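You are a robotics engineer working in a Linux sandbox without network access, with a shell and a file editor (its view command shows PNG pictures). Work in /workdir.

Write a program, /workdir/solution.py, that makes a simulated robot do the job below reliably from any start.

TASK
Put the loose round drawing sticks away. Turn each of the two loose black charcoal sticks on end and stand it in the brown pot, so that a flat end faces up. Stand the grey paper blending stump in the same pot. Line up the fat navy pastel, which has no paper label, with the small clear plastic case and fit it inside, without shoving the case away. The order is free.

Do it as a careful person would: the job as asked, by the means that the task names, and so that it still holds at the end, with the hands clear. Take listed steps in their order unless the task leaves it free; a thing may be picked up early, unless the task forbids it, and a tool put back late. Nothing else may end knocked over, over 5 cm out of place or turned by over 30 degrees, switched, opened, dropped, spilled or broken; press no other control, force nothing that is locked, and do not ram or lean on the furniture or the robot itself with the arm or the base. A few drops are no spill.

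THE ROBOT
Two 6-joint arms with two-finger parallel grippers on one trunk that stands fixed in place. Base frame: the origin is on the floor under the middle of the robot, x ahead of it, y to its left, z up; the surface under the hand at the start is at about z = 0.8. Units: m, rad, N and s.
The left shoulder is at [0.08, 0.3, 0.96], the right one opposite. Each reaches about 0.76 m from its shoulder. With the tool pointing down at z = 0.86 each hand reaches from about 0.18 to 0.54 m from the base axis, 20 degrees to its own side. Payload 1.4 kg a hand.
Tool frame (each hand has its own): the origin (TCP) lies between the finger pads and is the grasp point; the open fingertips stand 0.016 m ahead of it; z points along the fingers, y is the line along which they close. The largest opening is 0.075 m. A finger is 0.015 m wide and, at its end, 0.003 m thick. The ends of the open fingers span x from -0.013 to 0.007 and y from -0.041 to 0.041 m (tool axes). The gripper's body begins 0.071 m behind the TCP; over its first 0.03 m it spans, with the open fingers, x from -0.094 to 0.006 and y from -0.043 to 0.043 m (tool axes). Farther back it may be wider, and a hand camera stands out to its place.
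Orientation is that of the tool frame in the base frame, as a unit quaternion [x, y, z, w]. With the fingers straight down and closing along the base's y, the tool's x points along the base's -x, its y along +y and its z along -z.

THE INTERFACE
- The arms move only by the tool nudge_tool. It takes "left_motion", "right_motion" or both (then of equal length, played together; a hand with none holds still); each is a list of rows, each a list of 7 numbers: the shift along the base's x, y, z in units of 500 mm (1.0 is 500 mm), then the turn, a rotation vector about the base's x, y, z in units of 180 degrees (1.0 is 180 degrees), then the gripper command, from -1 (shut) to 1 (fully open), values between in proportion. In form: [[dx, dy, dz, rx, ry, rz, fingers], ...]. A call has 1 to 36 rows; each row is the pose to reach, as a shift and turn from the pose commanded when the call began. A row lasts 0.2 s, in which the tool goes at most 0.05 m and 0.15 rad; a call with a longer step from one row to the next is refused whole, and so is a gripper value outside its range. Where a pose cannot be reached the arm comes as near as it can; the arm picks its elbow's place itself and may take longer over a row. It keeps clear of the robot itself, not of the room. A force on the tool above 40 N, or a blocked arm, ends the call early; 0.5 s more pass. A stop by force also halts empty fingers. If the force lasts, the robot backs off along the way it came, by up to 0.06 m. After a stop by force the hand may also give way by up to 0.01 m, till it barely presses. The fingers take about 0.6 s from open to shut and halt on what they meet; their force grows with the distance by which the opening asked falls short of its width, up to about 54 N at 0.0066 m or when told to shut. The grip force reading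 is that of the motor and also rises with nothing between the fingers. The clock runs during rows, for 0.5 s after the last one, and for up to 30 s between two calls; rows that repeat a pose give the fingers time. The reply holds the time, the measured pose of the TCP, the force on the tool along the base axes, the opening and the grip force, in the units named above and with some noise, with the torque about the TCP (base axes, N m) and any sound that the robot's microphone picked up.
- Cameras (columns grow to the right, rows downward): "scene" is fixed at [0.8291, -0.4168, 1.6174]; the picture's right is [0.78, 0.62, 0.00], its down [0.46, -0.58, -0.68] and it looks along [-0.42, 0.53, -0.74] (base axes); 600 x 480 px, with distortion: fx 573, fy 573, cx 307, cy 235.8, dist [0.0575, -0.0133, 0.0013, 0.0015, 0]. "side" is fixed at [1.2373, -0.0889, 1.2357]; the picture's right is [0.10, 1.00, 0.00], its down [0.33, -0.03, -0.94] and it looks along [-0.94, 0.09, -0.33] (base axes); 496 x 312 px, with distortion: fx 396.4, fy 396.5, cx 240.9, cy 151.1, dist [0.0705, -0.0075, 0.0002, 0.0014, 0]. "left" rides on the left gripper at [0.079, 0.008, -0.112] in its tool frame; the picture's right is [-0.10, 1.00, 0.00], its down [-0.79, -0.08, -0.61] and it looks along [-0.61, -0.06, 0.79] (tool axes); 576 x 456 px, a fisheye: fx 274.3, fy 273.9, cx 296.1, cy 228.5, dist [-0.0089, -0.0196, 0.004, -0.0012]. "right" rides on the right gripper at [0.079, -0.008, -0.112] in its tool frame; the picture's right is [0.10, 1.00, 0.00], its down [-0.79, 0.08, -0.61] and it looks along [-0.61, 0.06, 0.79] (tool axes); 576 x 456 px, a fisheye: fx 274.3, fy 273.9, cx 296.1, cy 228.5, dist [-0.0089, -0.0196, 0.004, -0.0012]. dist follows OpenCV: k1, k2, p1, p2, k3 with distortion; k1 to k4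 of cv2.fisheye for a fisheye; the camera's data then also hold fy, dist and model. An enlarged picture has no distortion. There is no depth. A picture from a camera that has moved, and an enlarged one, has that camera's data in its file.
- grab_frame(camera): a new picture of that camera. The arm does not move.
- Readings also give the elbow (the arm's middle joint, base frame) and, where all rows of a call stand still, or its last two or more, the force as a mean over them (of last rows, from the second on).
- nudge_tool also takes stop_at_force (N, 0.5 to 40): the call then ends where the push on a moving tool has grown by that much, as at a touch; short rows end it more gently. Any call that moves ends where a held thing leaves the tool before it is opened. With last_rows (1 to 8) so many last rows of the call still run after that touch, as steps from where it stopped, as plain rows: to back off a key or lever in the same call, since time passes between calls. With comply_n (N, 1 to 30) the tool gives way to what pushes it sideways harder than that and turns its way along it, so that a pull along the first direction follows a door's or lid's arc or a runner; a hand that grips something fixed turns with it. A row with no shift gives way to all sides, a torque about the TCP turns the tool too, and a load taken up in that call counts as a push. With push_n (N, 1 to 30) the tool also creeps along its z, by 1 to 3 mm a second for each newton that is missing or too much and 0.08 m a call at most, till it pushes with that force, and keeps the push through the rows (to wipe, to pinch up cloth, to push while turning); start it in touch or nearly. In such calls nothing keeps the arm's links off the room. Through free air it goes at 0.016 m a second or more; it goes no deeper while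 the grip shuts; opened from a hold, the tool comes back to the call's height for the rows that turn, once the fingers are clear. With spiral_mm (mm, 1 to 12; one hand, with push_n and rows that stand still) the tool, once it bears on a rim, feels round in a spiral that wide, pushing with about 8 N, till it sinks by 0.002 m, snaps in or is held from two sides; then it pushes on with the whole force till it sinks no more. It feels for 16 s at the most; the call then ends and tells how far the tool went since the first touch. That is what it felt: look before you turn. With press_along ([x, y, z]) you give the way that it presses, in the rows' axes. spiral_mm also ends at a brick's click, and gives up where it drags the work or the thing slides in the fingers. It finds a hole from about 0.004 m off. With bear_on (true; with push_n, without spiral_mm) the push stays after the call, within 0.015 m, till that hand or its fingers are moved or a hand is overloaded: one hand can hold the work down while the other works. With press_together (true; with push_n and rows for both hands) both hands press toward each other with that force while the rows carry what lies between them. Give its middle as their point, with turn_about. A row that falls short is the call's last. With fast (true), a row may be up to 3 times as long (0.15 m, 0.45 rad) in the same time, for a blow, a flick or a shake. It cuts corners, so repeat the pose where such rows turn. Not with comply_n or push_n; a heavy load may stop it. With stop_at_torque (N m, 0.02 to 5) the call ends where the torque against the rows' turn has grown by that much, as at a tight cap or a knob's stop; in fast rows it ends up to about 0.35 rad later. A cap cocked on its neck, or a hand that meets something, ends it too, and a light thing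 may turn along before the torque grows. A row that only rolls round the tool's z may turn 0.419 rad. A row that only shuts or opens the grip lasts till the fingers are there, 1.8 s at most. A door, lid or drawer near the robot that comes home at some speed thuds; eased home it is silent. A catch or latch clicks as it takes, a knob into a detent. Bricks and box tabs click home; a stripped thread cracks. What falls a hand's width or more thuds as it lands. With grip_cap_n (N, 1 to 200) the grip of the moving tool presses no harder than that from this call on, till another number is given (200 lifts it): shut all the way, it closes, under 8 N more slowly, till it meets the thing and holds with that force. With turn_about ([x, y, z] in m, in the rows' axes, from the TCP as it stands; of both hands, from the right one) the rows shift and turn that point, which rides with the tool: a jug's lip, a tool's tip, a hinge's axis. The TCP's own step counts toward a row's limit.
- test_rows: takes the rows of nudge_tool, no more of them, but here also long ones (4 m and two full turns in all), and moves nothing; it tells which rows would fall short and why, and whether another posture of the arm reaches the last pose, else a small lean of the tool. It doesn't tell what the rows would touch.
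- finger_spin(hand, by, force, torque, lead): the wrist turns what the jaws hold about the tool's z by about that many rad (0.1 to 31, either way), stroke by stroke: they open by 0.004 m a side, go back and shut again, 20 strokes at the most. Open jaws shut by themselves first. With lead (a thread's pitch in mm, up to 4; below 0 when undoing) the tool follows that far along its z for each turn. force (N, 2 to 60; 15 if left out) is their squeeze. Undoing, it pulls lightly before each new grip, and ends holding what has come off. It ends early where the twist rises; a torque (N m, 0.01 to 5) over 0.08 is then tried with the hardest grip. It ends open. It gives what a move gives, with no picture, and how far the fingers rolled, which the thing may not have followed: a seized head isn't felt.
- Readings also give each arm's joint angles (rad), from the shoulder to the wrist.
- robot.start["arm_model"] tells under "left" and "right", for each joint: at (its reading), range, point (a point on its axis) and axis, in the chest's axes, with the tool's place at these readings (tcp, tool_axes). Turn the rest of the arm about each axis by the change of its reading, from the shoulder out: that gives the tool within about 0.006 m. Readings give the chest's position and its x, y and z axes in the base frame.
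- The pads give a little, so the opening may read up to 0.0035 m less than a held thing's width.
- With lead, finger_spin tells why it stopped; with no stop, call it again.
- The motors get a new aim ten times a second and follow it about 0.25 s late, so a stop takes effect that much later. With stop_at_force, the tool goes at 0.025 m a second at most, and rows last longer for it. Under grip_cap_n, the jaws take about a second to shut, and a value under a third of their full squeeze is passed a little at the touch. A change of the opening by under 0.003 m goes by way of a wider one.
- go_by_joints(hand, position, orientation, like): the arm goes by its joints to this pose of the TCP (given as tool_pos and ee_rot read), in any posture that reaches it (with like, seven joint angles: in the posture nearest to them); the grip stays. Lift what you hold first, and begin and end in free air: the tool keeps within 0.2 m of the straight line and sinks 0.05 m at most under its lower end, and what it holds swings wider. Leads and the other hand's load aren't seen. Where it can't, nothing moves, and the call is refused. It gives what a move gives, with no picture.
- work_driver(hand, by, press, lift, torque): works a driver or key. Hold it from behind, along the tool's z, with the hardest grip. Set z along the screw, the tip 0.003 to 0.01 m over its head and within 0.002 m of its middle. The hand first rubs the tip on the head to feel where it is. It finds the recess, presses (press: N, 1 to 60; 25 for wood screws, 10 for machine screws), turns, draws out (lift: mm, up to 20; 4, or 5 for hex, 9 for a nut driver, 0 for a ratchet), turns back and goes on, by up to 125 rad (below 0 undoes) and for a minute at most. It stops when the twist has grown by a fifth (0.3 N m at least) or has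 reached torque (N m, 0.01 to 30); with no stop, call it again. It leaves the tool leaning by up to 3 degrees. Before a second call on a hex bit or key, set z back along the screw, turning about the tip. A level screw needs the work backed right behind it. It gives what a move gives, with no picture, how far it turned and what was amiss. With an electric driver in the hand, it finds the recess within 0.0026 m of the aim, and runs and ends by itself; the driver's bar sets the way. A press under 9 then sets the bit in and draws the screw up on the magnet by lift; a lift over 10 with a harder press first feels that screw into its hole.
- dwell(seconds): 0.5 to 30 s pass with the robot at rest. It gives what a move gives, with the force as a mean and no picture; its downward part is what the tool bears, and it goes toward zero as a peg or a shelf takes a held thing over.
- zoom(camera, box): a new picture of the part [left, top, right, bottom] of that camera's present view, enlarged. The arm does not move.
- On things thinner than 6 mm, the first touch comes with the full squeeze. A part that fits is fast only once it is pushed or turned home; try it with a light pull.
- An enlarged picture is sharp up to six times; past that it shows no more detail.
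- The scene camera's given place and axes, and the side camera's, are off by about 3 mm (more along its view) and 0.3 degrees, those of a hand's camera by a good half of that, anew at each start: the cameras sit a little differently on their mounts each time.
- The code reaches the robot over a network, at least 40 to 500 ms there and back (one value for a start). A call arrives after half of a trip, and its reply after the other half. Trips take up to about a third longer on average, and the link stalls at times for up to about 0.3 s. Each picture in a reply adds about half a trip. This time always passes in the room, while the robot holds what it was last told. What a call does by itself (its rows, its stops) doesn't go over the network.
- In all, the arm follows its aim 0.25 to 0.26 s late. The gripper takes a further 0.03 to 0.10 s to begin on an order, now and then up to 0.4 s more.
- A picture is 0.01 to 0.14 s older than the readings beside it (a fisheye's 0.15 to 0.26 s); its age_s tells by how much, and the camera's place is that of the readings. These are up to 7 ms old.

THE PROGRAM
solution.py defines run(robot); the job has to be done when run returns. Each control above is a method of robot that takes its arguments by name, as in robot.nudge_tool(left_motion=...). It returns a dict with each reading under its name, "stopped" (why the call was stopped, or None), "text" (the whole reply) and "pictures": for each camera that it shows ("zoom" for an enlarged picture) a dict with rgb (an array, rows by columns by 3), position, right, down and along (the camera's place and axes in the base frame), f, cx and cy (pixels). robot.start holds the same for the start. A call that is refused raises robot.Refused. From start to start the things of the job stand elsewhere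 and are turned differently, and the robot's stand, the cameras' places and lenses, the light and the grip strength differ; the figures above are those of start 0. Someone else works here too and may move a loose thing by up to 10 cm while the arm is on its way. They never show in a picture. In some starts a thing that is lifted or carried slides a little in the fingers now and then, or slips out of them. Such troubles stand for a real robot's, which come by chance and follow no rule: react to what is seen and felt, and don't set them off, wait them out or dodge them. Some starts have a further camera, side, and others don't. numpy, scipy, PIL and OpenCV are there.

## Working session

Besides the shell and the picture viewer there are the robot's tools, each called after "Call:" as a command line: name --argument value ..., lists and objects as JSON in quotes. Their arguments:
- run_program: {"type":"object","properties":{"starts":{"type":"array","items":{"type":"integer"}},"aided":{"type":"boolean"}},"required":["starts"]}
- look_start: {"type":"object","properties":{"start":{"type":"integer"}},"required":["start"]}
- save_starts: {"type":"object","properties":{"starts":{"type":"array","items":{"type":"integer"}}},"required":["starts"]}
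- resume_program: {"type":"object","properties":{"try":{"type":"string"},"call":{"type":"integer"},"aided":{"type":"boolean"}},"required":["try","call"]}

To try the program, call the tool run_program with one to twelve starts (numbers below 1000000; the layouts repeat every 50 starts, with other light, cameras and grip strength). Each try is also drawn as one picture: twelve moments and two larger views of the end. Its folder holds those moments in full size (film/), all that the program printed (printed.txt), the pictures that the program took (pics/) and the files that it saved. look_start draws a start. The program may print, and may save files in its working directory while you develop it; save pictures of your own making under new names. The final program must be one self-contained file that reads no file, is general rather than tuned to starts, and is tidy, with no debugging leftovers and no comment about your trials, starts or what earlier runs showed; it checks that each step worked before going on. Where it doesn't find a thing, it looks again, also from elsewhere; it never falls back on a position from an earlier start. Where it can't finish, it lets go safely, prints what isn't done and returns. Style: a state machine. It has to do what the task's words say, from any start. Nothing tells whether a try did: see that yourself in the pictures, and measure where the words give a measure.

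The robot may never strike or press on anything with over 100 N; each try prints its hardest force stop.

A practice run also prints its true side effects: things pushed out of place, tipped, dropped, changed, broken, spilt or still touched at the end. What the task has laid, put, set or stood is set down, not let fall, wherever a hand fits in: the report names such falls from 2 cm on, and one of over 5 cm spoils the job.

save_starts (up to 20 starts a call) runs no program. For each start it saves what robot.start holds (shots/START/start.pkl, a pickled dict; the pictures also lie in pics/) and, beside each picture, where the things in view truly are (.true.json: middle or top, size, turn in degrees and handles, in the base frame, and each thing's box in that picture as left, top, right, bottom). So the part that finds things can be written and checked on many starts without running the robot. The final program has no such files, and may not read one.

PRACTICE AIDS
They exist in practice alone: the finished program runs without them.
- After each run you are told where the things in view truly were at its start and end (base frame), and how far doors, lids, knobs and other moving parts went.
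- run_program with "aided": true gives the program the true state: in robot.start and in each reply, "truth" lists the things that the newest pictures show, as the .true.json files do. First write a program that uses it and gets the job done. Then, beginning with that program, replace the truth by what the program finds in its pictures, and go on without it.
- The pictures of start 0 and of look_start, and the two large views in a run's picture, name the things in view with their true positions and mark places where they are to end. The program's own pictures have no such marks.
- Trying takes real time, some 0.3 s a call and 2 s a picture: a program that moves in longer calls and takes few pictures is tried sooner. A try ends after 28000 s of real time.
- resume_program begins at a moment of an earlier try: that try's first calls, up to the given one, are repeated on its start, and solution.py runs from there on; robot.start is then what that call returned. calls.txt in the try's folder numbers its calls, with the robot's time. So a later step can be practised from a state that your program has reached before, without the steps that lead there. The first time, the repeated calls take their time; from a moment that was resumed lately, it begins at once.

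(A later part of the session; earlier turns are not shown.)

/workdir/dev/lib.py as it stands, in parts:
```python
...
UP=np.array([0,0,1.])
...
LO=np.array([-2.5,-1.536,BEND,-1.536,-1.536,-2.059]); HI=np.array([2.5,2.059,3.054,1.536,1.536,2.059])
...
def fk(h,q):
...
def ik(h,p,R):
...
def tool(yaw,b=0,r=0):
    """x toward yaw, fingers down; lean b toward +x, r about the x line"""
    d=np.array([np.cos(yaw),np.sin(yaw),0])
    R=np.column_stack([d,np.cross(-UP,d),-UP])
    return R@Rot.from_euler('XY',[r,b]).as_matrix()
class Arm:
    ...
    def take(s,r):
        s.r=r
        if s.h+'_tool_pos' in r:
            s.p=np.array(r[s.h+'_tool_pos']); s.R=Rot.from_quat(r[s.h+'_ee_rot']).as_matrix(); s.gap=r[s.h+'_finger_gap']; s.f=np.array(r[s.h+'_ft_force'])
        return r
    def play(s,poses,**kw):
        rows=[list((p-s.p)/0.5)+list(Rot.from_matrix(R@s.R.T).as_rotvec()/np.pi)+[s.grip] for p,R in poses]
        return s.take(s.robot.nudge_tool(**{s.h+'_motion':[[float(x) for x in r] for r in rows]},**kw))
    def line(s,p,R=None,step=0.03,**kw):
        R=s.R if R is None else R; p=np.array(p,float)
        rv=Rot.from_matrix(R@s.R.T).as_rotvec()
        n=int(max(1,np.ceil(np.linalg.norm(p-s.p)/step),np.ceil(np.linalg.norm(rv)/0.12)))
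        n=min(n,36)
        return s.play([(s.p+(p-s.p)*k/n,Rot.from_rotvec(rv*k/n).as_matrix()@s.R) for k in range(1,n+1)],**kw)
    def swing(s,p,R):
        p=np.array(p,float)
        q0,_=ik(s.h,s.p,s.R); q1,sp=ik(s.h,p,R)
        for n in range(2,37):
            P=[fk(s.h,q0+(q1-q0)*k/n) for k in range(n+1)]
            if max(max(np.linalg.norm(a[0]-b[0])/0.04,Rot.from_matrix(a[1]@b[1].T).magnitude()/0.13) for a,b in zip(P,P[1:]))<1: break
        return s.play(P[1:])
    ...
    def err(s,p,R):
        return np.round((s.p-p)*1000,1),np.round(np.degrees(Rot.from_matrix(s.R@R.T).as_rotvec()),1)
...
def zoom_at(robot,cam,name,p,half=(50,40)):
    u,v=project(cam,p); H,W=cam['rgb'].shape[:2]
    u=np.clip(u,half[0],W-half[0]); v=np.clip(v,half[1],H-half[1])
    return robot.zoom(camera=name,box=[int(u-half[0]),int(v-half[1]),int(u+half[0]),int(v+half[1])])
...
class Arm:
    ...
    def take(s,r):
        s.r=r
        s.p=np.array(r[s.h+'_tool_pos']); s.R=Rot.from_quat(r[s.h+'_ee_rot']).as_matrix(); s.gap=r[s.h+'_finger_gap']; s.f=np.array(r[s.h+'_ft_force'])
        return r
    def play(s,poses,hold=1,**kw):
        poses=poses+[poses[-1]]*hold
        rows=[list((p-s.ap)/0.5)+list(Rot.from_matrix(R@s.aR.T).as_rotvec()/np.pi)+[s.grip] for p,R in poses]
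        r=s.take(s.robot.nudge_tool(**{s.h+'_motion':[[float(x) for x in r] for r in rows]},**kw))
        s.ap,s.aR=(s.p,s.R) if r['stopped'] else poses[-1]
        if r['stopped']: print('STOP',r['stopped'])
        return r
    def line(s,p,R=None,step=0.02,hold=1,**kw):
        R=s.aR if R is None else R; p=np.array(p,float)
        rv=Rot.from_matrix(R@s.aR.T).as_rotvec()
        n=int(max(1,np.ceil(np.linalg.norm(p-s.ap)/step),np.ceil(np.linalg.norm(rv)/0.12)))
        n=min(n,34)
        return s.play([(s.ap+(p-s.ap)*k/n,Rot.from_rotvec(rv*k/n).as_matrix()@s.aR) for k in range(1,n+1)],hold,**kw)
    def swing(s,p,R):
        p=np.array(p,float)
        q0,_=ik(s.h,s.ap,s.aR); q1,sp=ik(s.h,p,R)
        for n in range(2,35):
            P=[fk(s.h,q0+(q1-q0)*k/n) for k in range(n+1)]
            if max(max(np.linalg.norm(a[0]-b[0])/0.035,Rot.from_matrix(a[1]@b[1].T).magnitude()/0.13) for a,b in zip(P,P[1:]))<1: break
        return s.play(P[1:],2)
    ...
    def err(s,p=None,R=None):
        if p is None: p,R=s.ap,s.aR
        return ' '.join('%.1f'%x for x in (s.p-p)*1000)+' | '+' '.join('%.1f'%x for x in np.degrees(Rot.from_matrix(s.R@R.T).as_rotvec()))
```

View /workdir/dev/m1.png

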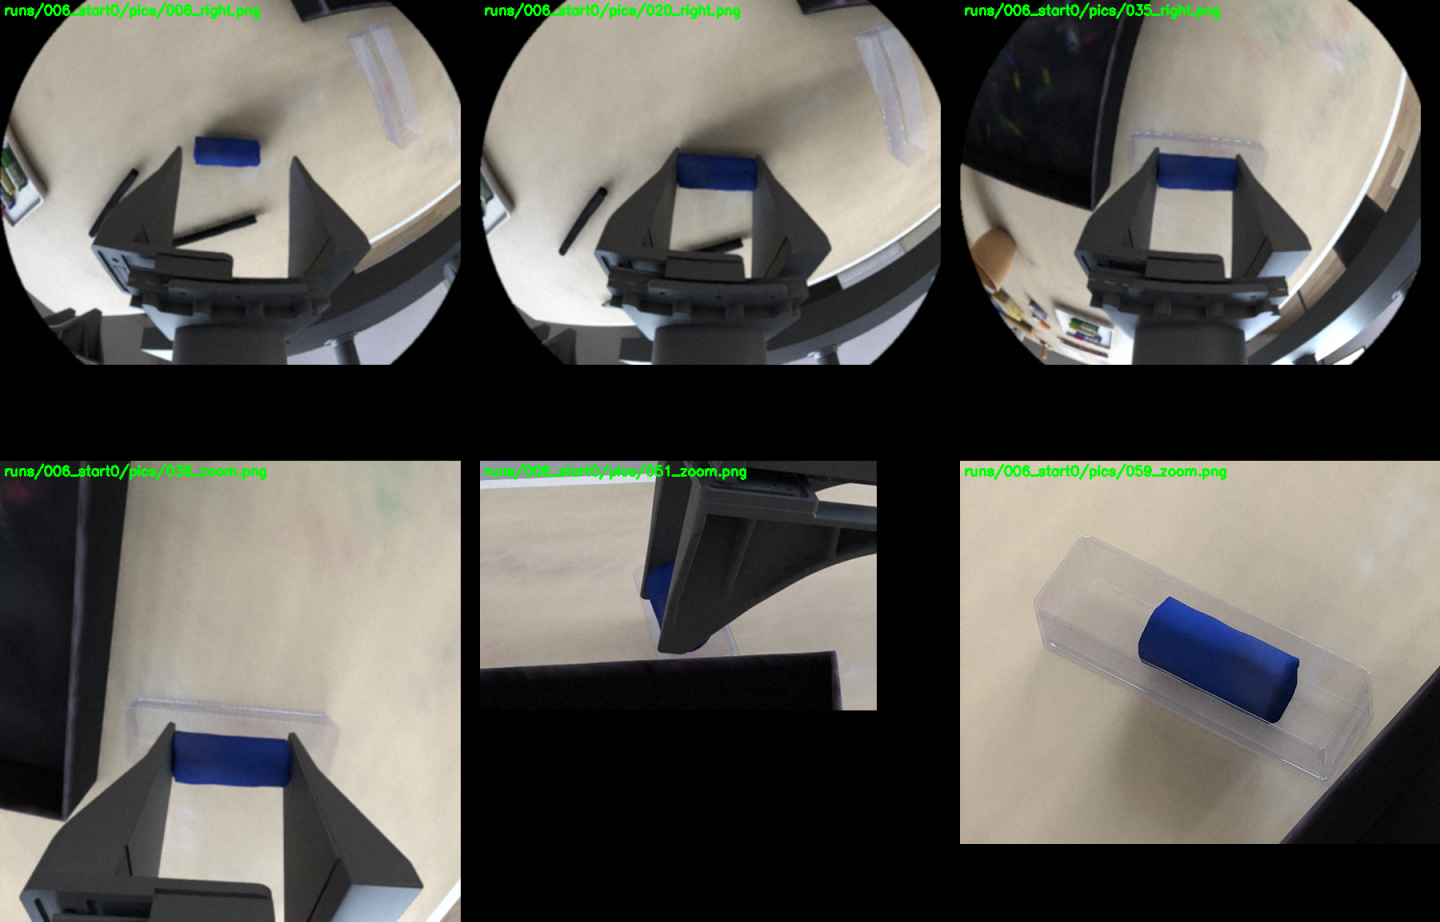

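```bash
cd /workdir; cat > solution.py <<'E'
import sys; sys.path.insert(0,'/workdir/dev')
from lib import *
def run(robot):
    f=open('log.txt','w')
    for h,y in (('right',-0.12),):
        A=Arm(robot,h)
        def show(tag):
            qa,_=ik(h,A.ap,A.aR); qm,_=ik(h,A.p,A.R)
            print(tag,A.r['time'],'aim',(A.ap*1000).round(1),'err',A.err(),'dq',((qm-qa)*1000).round(1),file=f)
        R=tool(np.pi); p=np.array([0.42,y,0.88])
        A.swing(p,R); show('start')
        for k in range(2): A.take(robot.dwell(seconds=2)); show('dwell')
        for d,n in ((-1,4),(1,8)):
            for k in range(n): A.line(A.ap+d*UP*0.003); show('z%+d'%d)
        A.take(robot.dwell(seconds=2)); show('dwell')
        q,_=ik(h,A.ap,A.aR)
        for sg in (1,-1,1):
            for k in range(4):
                q=q+sg*0.008; A.play([fk(h,q)]); show('q%+d'%sg)
        A.take(robot.dwell(seconds=2)); show('dwell')
        for k in range(3):
            q=q+np.array([1,-1,1,-1,1,-1])*0.02*(-1)**k
            amp=0.03*0.75**np.arange(10)*(-1.)**np.arange(10)
            A.play([fk(h,q+a) for a in amp]+[fk(h,q)]); show('dither')
        for step in (0.005,0.02,0.04):
            for d in (1,-1):
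                A.line(A.ap+d*UP*0.04,step=step); show('v%.3f %+d'%(step,d))
                A.take(robot.dwell(seconds=0.5)); show('dwell')
E
```

```text
(no output)
```

Call:
run_program --starts '[0,1]' --aided true

```text
start 0: the program crashed; ended at 47 s after 30 calls; force stops 0; side effects: none; picture: runs/007_start0/film.png
truly, at the start (base frame, m): charcoal stick middle [0.475, 0.176, 0.805], turned 107.0 degrees; brush water pot middle [0.737, 0.094, 0.842], turned -79.0 degrees; charcoal stick middle [0.398, 0.104, 0.805], turned 85.0 degrees; paper blending stump middle [0.345, 0.214, 0.807], turned 91.0 degrees; fat pastel middle [0.473, 0.034, 0.811], turned 58.0 degrees; clear case top [0.469, -0.121, 0.804], turned -170.0 degrees; square pastel middle [0.56, -0.404, 0.815], turned -90.0 degrees; clear pastel case middle [0.469, -0.121, 0.813], turned -170.0 degrees; green working pastel middle [0.594, 0.277, 0.812], turned -7.0 degrees; blue working pastel middle [0.594, 0.349, 0.812], turned -7.0 degrees; square pastel middle [0.58, -0.404, 0.815], turned -89.0 degrees; yellow working pastel middle [0.606, 0.313, 0.812], turned -1.0 degrees; pastel dish middle [0.6, 0.33, 0.807], turned -94.0 degrees; square pastel middle [0.56, -0.451, 0.815], turned -90.0 degrees; square pastel middle [0.6, -0.403, 0.815], turned -90.0 degrees; red working pastel middle [0.606, 0.385, 0.812], turned -1.0 degrees
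truly, at the end (base frame, m): charcoal stick middle [0.475, 0.176, 0.805], turned 107.0 degrees; brush water pot middle [0.737, 0.094, 0.842], turned -79.0 degrees; charcoal stick middle [0.398, 0.104, 0.805], turned 85.0 degrees; paper blending stump middle [0.345, 0.214, 0.807], turned 91.0 degrees; fat pastel middle [0.473, 0.034, 0.811], turned 58.0 degrees; clear case top [0.469, -0.121, 0.804], turned -170.0 degrees; clear pastel case middle [0.469, -0.121, 0.813], turned -170.0 degrees; green working pastel middle [0.594, 0.277, 0.812], turned -7.0 degrees; blue working pastel middle [0.594, 0.349, 0.812], turned -7.0 degrees; yellow working pastel middle [0.606, 0.313, 0.812], turned -1.0 degrees; pastel dish middle [0.6, 0.33, 0.807], turned -94.0 degrees; red working pastel middle [0.606, 0.385, 0.812], turned -1.0 degrees; big box lid middle [0.694, -0.207, 0.823], turned -90.0 degrees; sanguine pastel pencil middle [0.64, 0.52, 0.804], turned -2.0 degrees; square pastel middle [0.56, -0.404, 0.815], turned -90.0 degrees; thick pastel middle [0.725, 0.32, 0.809], turned -70.0 degrees
Traceback (most recent call last):
  File "solution.py", line 24, in run
    A.play([fk(h,q+a) for a in amp]+[fk(h,q)]); show('dither')
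    ~~~~~~^^^^^^^^^^^^^^^^^^^^^^^^^^^^^^^^^^^^
  File "/workdir/dev/lib.py", line 99, in play
    r=s.take(s.robot.nudge_tool(**{s.h+'_motion':[[float(x) for x in r] for r in rows]},**kw))
             ~~~~~~~~~~~~~~~~~~^^^^^^^^^^^^^^^^^^^^^^^^^^^^^^^^^^^^^^^^^^^^^^^^^^^^^^^^^^^^^^
Refused: row 2 steps farther than a row can; nothing moved

start 1: the program crashed; ended at 39 s after 30 calls; force stops 0; side effects: none; picture: runs/007_start1/film.png
truly, at the start (base frame, m): charcoal stick middle [0.568, 0.087, 0.805], turned 169.0 degrees; brush water pot middle [0.75, 0.021, 0.842], turned 144.0 degrees; charcoal stick middle [0.537, -0.037, 0.805], turned 128.0 degrees; paper blending stump middle [0.468, 0.15, 0.807], turned 94.0 degrees; fat pastel middle [0.377, 0.007, 0.811], turned 63.0 degrees; clear case top [0.455, -0.234, 0.804], turned 172.0 degrees; clear pastel case middle [0.455, -0.234, 0.813], turned 172.0 degrees; blue working pastel middle [0.694, 0.249, 0.812], turned -7.0 degrees; red working pastel middle [0.706, 0.285, 0.812], turned -1.0 degrees; pastel dish middle [0.7, 0.23, 0.807], turned -94.0 degrees; yellow working pastel middle [0.706, 0.213, 0.812], turned -1.0 degrees; green working pastel middle [0.694, 0.177, 0.812], turned -7.0 degrees; square pastel middle [0.66, -0.504, 0.815], turned -90.0 degrees; square pastel middle [0.68, -0.504, 0.815], turned -89.0 degrees; sanguine pastel pencil middle [0.74, 0.42, 0.804], turned -2.0 degrees; square pastel middle [0.66, -0.551, 0.815], turned -90.0 degrees
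truly, at the end (base frame, m): charcoal stick middle [0.568, 0.087, 0.805], turned 169.0 degrees; brush water pot middle [0.75, 0.021, 0.842], turned 144.0 degrees; charcoal stick middle [0.537, -0.037, 0.805], turned 128.0 degrees; paper blending stump middle [0.468, 0.15, 0.807], turned 94.0 degrees; fat pastel middle [0.377, 0.007, 0.811], turned 63.0 degrees; clear case top [0.455, -0.234, 0.804], turned 172.0 degrees; clear pastel case middle [0.455, -0.234, 0.813], turned 172.0 degrees; blue working pastel middle [0.694, 0.249, 0.812], turned -7.0 degrees; red working pastel middle [0.706, 0.285, 0.812], turned -1.0 degrees; pastel dish middle [0.7, 0.23, 0.807], turned -94.0 degrees; yellow working pastel middle [0.706, 0.213, 0.812], turned -1.0 degrees; green working pastel middle [0.694, 0.177, 0.812], turned -7.0 degrees; sanguine pastel pencil middle [0.74, 0.42, 0.804], turned -2.0 degrees; indigo pastel pencil middle [0.74, 0.455, 0.804], turned 2.0 degrees; thick pastel middle [0.825, 0.22, 0.809], turned -70.0 degrees; big box lid middle [0.794, -0.307, 0.823], turned -90.0 degrees
Traceback (most recent call last):
  File "solution.py", line 24, in run
    A.play([fk(h,q+a) for a in amp]+[fk(h,q)]); show('dither')
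    ~~~~~~^^^^^^^^^^^^^^^^^^^^^^^^^^^^^^^^^^^^
  File "/workdir/dev/lib.py", line 99, in play
    r=s.take(s.robot.nudge_tool(**{s.h+'_motion':[[float(x) for x in r] for r in rows]},**kw))
             ~~~~~~~~~~~~~~~~~~^^^^^^^^^^^^^^^^^^^^^^^^^^^^^^^^^^^^^^^^^^^^^^^^^^^^^^^^^^^^^^
Refused: row 2 steps farther than a row can; nothing moved
```

```bash
cd /workdir; for d in $(ls -d runs/* | tail -2); do echo $d; sed 's/  */ /g' $d/log.txt | sed 's/aim \[[^]]*\]//'; done
```

```text
runs/007_start0
start 2.4  err -0.6 0.5 2.9 | 0.3 -0.5 0.5 dq [ 1.5 -13.4 9.7 -6. 2.2 -6.5]
dwell 5.3  err -0.5 0.5 3.0 | 0.3 -0.5 0.5 dq [ 1.4 -13.1 8.7 -5.4 2.3 -6.6]
dwell 8.3  err -0.4 0.5 3.0 | 0.3 -0.5 0.5 dq [ 1.3 -12.7 8. -5.1 2.3 -6.7]
z-1 9.7  err -0.3 0.3 3.9 | 0.3 -0.5 0.3 dq [ 0.6 -13.5 5.8 -2. 2.2 -5.4]
z-1 11.0  err 1.4 1.0 6.1 | 0.5 -0.7 0.3 dq [ 0.4 -12. -6.3 4. 2.5 -5.6]
z-1 12.4  err 1.4 1.0 6.8 | 0.6 -0.8 0.3 dq [ 0. -15.5 -3.4 2.1 3.5 -6. ]
z-1 13.8  err 1.4 1.4 6.6 | 0.5 -0.7 0.3 dq [ 1.2 -12.1 -8.1 6. 2.4 -4.8]
z+1 15.1  err 1.2 1.3 3.7 | 0.5 -0.7 0.3 dq [ 1.2 -10.7 1.1 -4.7 2.4 -4.8]
z+1 16.4  err -0.6 0.0 1.2 | 0.3 -0.2 0.3 dq [-0.4 -9.3 10.3 -7.1 3.9 -6.3]
z+1 17.7  err -1.0 0.2 -0.1 | 0.2 0.0 0.3 dq [ 0.5 -4.8 8.5 -5.4 3.7 -5.5]
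z+1 19.0  err -1.4 -0.6 -1.1 | 0.1 0.1 0.3 dq [-0.4 -4.3 12.1 -6.7 2.6 -6.4]
z+1 20.4  err -1.7 -0.5 -2.8 | 0.1 0.2 0.3 dq [ -0.2 -2.3 15.8 -10.7 3.4 -6.2]
z+1 21.7  err -0.4 0.0 -1.7 | 0.2 0.0 0.2 dq [-0.6 -2. 10.2 -9.8 3.7 -4.6]
z+1 23.1  err -1.5 -0.3 -2.5 | 0.1 0.3 0.3 dq [-0.3 0.4 10.3 -6.1 4.3 -6.3]
z+1 24.4  err -1.2 -0.2 -2.7 | -0.0 0.3 0.3 dq [ 0.3 2.7 7.3 -4.5 2.4 -5.7]
dwell 27.3  err -1.0 -0.1 -2.6 | 0.1 0.3 0.3 dq [-0.3 2.8 6.8 -4.9 4.3 -6.3]
q+1 28.7  err 2.1 -1.0 1.6 | 0.2 -0.6 -0.1 dq [-3.4 -6.7 2.8 -7.3 -2.2 -1.5]
q+1 30.1  err 3.1 -2.2 3.5 | 0.3 -0.9 0.1 dq [ -6.7 -12.4 3.6 -8.3 -1.9 -8.9]
q+1 31.4  err 2.7 -1.5 4.2 | 0.1 -1.0 0.4 dq [ -2.7 -12. -0.5 -3.6 -6.7 -9.2]
q+1 32.8  err 2.5 -1.3 4.2 | -0.0 -0.9 0.1 dq [ -2.1 -11.3 -1.7 -1.2 -8.2 -3.1]
q-1 34.1  err -1.5 -0.2 1.1 | -0.2 0.3 -0.1 dq [ 1.1 -1.3 -0.9 7.6 -0.4 2.1]
q-1 35.5  err -2.6 0.4 -3.0 | -0.0 0.8 -0.3 dq [0.6 5.6 5.8 1.1 5.8 6. ]
q-1 36.8  err -2.3 0.2 -4.2 | -0.1 1.0 -0.2 dq [-0. 10.8 1.9 3.1 5.8 3.7]
q-1 38.2  err -2.5 0.2 -5.1 | -0.2 1.0 -0.2 dq [ 1. 12.6 2.4 3.1 3.7 4.9]
q+1 39.5  err 1.0 -1.1 -1.9 | -0.2 0.0 0.1 dq [-2. 5.8 -2. -1.6 -2.8 -4.1]
q+1 40.9  err 3.4 -1.0 2.2 | 0.2 -0.7 0.4 dq [ -4.1 -2.9 -6.5 -3.2 -2. -10.3]
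q+1 42.2  err 0.8 -2.0 2.3 | 0.2 -0.4 0.0 dq [ -4.8 -10.7 7.3 -4.4 -0.6 -5.6]
q+1 43.6  err 3.2 -0.9 4.1 | 0.3 -0.9 0.3 dq [ -3.6 -10. -3.6 -3.1 -3. -8.7]
dwell 46.5  err 3.1 -0.9 4.0 | 0.3 -0.9 0.3 dq [ -3.5 -10.3 -2.6 -3.8 -3. -8.6]
runs/007_start1
start 2.2  err -0.4 -0.1 3.6 | -0.1 -0.1 0.3 dq [ 1.7 -4.9 -6.5 10.4 -2.6 -4.3]
dwell 4.9  err -0.3 -0.1 3.6 | -0.1 -0.2 0.3 dq [ 1.9 -6.5 -4.2 7.8 -3.5 -4.1]
dwell 7.5  err -0.2 0.0 3.6 | -0.0 -0.2 0.3 dq [ 1.3 -6.8 -3.7 6.8 -1.6 -4.7]
z-1 8.6  err 0.7 0.1 5.8 | -0.0 -0.3 0.2 dq [ 0.8 -6.7 -13. 14.2 -2.4 -3.2]
z-1 9.7  err 1.9 0.6 6.7 | 0.1 -0.5 0.2 dq [ 0.4 -4.7 -20.4 16.9 -1.4 -3.6]
z-1 10.9  err 1.2 0.3 3.9 | 0.1 -0.5 0.2 dq [ 0.4 -6.2 -6.5 4.6 -1.4 -3.6]
z-1 11.9  err 2.4 0.4 5.8 | 0.3 -0.8 0.2 dq [ -0.9 -10.6 -7.8 3.1 -0.2 -4.9]
z+1 13.0  err 1.5 0.4 2.6 | 0.2 -0.6 0.2 dq [-0. -6.7 -0.8 -3.2 -0.4 -4. ]
z+1 14.1  err -0.2 -0.4 -0.1 | -0.0 -0.2 0.2 dq [ 0.3 -5.1 8.3 -6.9 -1.6 -3.7]
z+1 15.2  err -1.1 -0.8 -1.3 | -0.1 0.1 0.2 dq [ 0.1 -1.7 8.5 -4.1 -1. -3.9]
z+1 16.2  err -1.8 -0.8 -2.6 | -0.2 0.2 0.2 dq [ 1.1 -0.8 12.5 -6.4 -2. -2.9]
z+1 17.4  err -1.3 -0.4 -2.5 | -0.2 0.2 0.2 dq [ 1.5 1.7 7.8 -4.3 -2. -2.5]
z+1 18.4  err -2.1 -0.7 -3.9 | -0.3 0.5 0.2 dq [ 1.7 3.6 10.9 -4.8 -2.2 -2.3]
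z+1 19.5  err -1.8 -1.0 -5.0 | -0.3 0.5 0.2 dq [ 0.8 4.8 13.3 -8.4 -2.2 -3.2]
z+1 20.6  err -1.4 -0.9 -5.4 | -0.3 0.5 0.2 dq [ 0.6 6.7 11.8 -8.7 -2.2 -3.4]
dwell 23.2  err -1.3 -0.8 -5.2 | -0.3 0.5 0.2 dq [ 0.8 7.1 10.2 -7.6 -2.2 -3.2]
q+1 24.3  err 0.3 -1.0 -1.1 | -0.2 -0.2 -0.1 dq [-0.9 -1.8 6.8 -6.5 -4.3 1. ]
q+1 25.4  err 3.1 -0.7 3.0 | 0.2 -0.9 0.0 dq [-3.1 -8.6 -0.8 -6.9 -3.6 -3.3]
q+1 26.4  err 4.3 -0.4 4.2 | 0.1 -1.3 0.2 dq [-1.5 -9.8 -5.6 -6.2 -9.1 -3.9]
q+1 27.5  err 1.7 -1.7 2.4 | -0.2 -0.5 -0.0 dq [-2.9 -5.3 -2.6 1.7 -6.5 -2.1]
q-1 28.5  err -0.3 0.5 0.1 | -0.2 0.2 -0.3 dq [ 1.2 3.2 -5.1 5.5 -1.1 6.4]
q-1 29.6  err -2.9 0.9 -4.5 | -0.1 1.1 0.1 dq [ 2.5 14. -1.1 6. 6.3 -0.3]
q-1 30.7  err -3.3 0.7 -7.9 | -0.1 1.4 0.0 dq [ 1.1 18.6 5.3 -0.7 9.1 0.7]
q-1 31.7  err -3.6 1.2 -7.1 | -0.1 1.3 0.0 dq [ 3.1 14.6 7.8 -1.5 7.2 3. ]
q+1 32.8  err -0.1 -0.4 -3.2 | -0.1 0.3 0.2 dq [-0.7 6.7 2.4 -4.1 0.7 -4.8]
q+1 33.9  err 3.5 -2.3 0.8 | -0.1 -0.7 -0.3 dq [-6. -2.4 -1.7 -6.1 -7.4 -0.1]
q+1 34.9  err 3.7 -1.2 4.8 | 0.1 -1.0 -0.2 dq [-4.1 -8.7 -8.5 1.1 -6.5 -0.6]
q+1 36.0  err 2.4 -1.9 4.1 | -0.1 -0.6 -0.0 dq [-4.4 -7. -7. 5.3 -5.7 -3.5]
dwell 38.7  err 2.5 -1.9 4.1 | -0.1 -0.6 -0.0 dq [-4.5 -6.6 -7.7 5.6 -5.7 -3.6]
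```

```bash
cd /workdir; cat > solution.py <<'E'
import sys; sys.path.insert(0,'/workdir/dev')
from lib import *
import pickle, os, json, glob
def run(robot):
    s=robot.start; P=s['pictures']; D=[]
    known={}
    def keep(tag,r,A=None):
        for t in r['truth']: 
            if 'centre' in t: known[(t['name'],round(t['centre'][0],2),round(t['centre'][1],2))]=t
            else: known[('cc',0,0)]=t
        D.append(dict(tag=tag,pic=list(r['pictures'].values())[0],hand=A and A.h,p=A and A.p,R=A and A.R,gap=A and A.gap))
    def find(n): return [t for k,t in known.items() if k[0]==n]
    arms={h:Arm(robot,h) for h in ('left','right')}
    def park(A):
        sg=1 if A.h=='left' else -1
        A.swing([0.22,sg*0.47,0.95],tool(np.pi+sg*0.8))
    for A in arms.values(): park(A)
    keep('start',s)
    keep('scene',robot.grab_frame(camera='scene'))
    if 'side' in P: keep('side',robot.grab_frame(camera='side'))
    if not find('clear pastel case'):
        A=arms['right']; A.swing([0.42,-0.15,0.97],tool(np.pi)); keep('search',robot.grab_frame(camera='right'),A); park(A)
    def pose(c,yaws,b0):
        o=[]
        for h in arms:
            for y in yaws:
                for b in range(-30,21,5):
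                    for r in range(-18,19,3):
                        R=tool(y,np.radians(b),np.radians(r)); ok=True
                        for dz in (0,0.04):
                            q,sp=ik(h,c+UP*dz,R); ok=ok and sp>0.004 and (q>LO+0.02).all() and (q<HI-0.06).all()
                        if ok: o.append((abs(b-b0)+3*abs(r)+abs(q[5])+3*abs(q[0]),h,R))
        return min(o,key=lambda x:x[0])[1:]
    for n in ('clear pastel case','brush water pot','paper blending stump','fat pastel'):
        for t in find(n): keep('z_'+n,zoom_at(robot,P['scene'],'scene',t['centre'],(75,60)))
    last=None
    for n,z,b0,gap in (('fat pastel',0.862,10,0.075),('clear pastel case',0.862,10,0.051),('paper blending stump',0.85,20,0.035),('charcoal stick',0.85,20,0.03)):
        if not find(n): print('no',n); continue
        t=find(n)[0]; c=np.array(t['centre']); c[2]=z; y=np.radians(t['yaw'])+(np.pi/2 if z>0.855 else 0)
        h,R=pose(c,(y,y+np.pi),b0); A=arms[h]
        if z<0.855: c[:2]-=0.03*R[:2,0]
        if last is not None and last is not A: park(last)
        A.grip=gap/0.0375-1
        A.swing(c+UP*0.05,R); keep('hi_'+n,robot.grab_frame(camera=h),A)
        A.line(c); keep('lo_'+n,robot.grab_frame(camera=h),A)
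        if n[0]=='c' and z>0.855: keep('lz_'+n,robot.zoom(camera=h,box=[146,68,446,288]),A)
        A.line(c+UP*0.05); last=A
    pickle.dump(dict(D=D,known=known),open('data.pkl','wb'))
E
```

```text
(no output)
```

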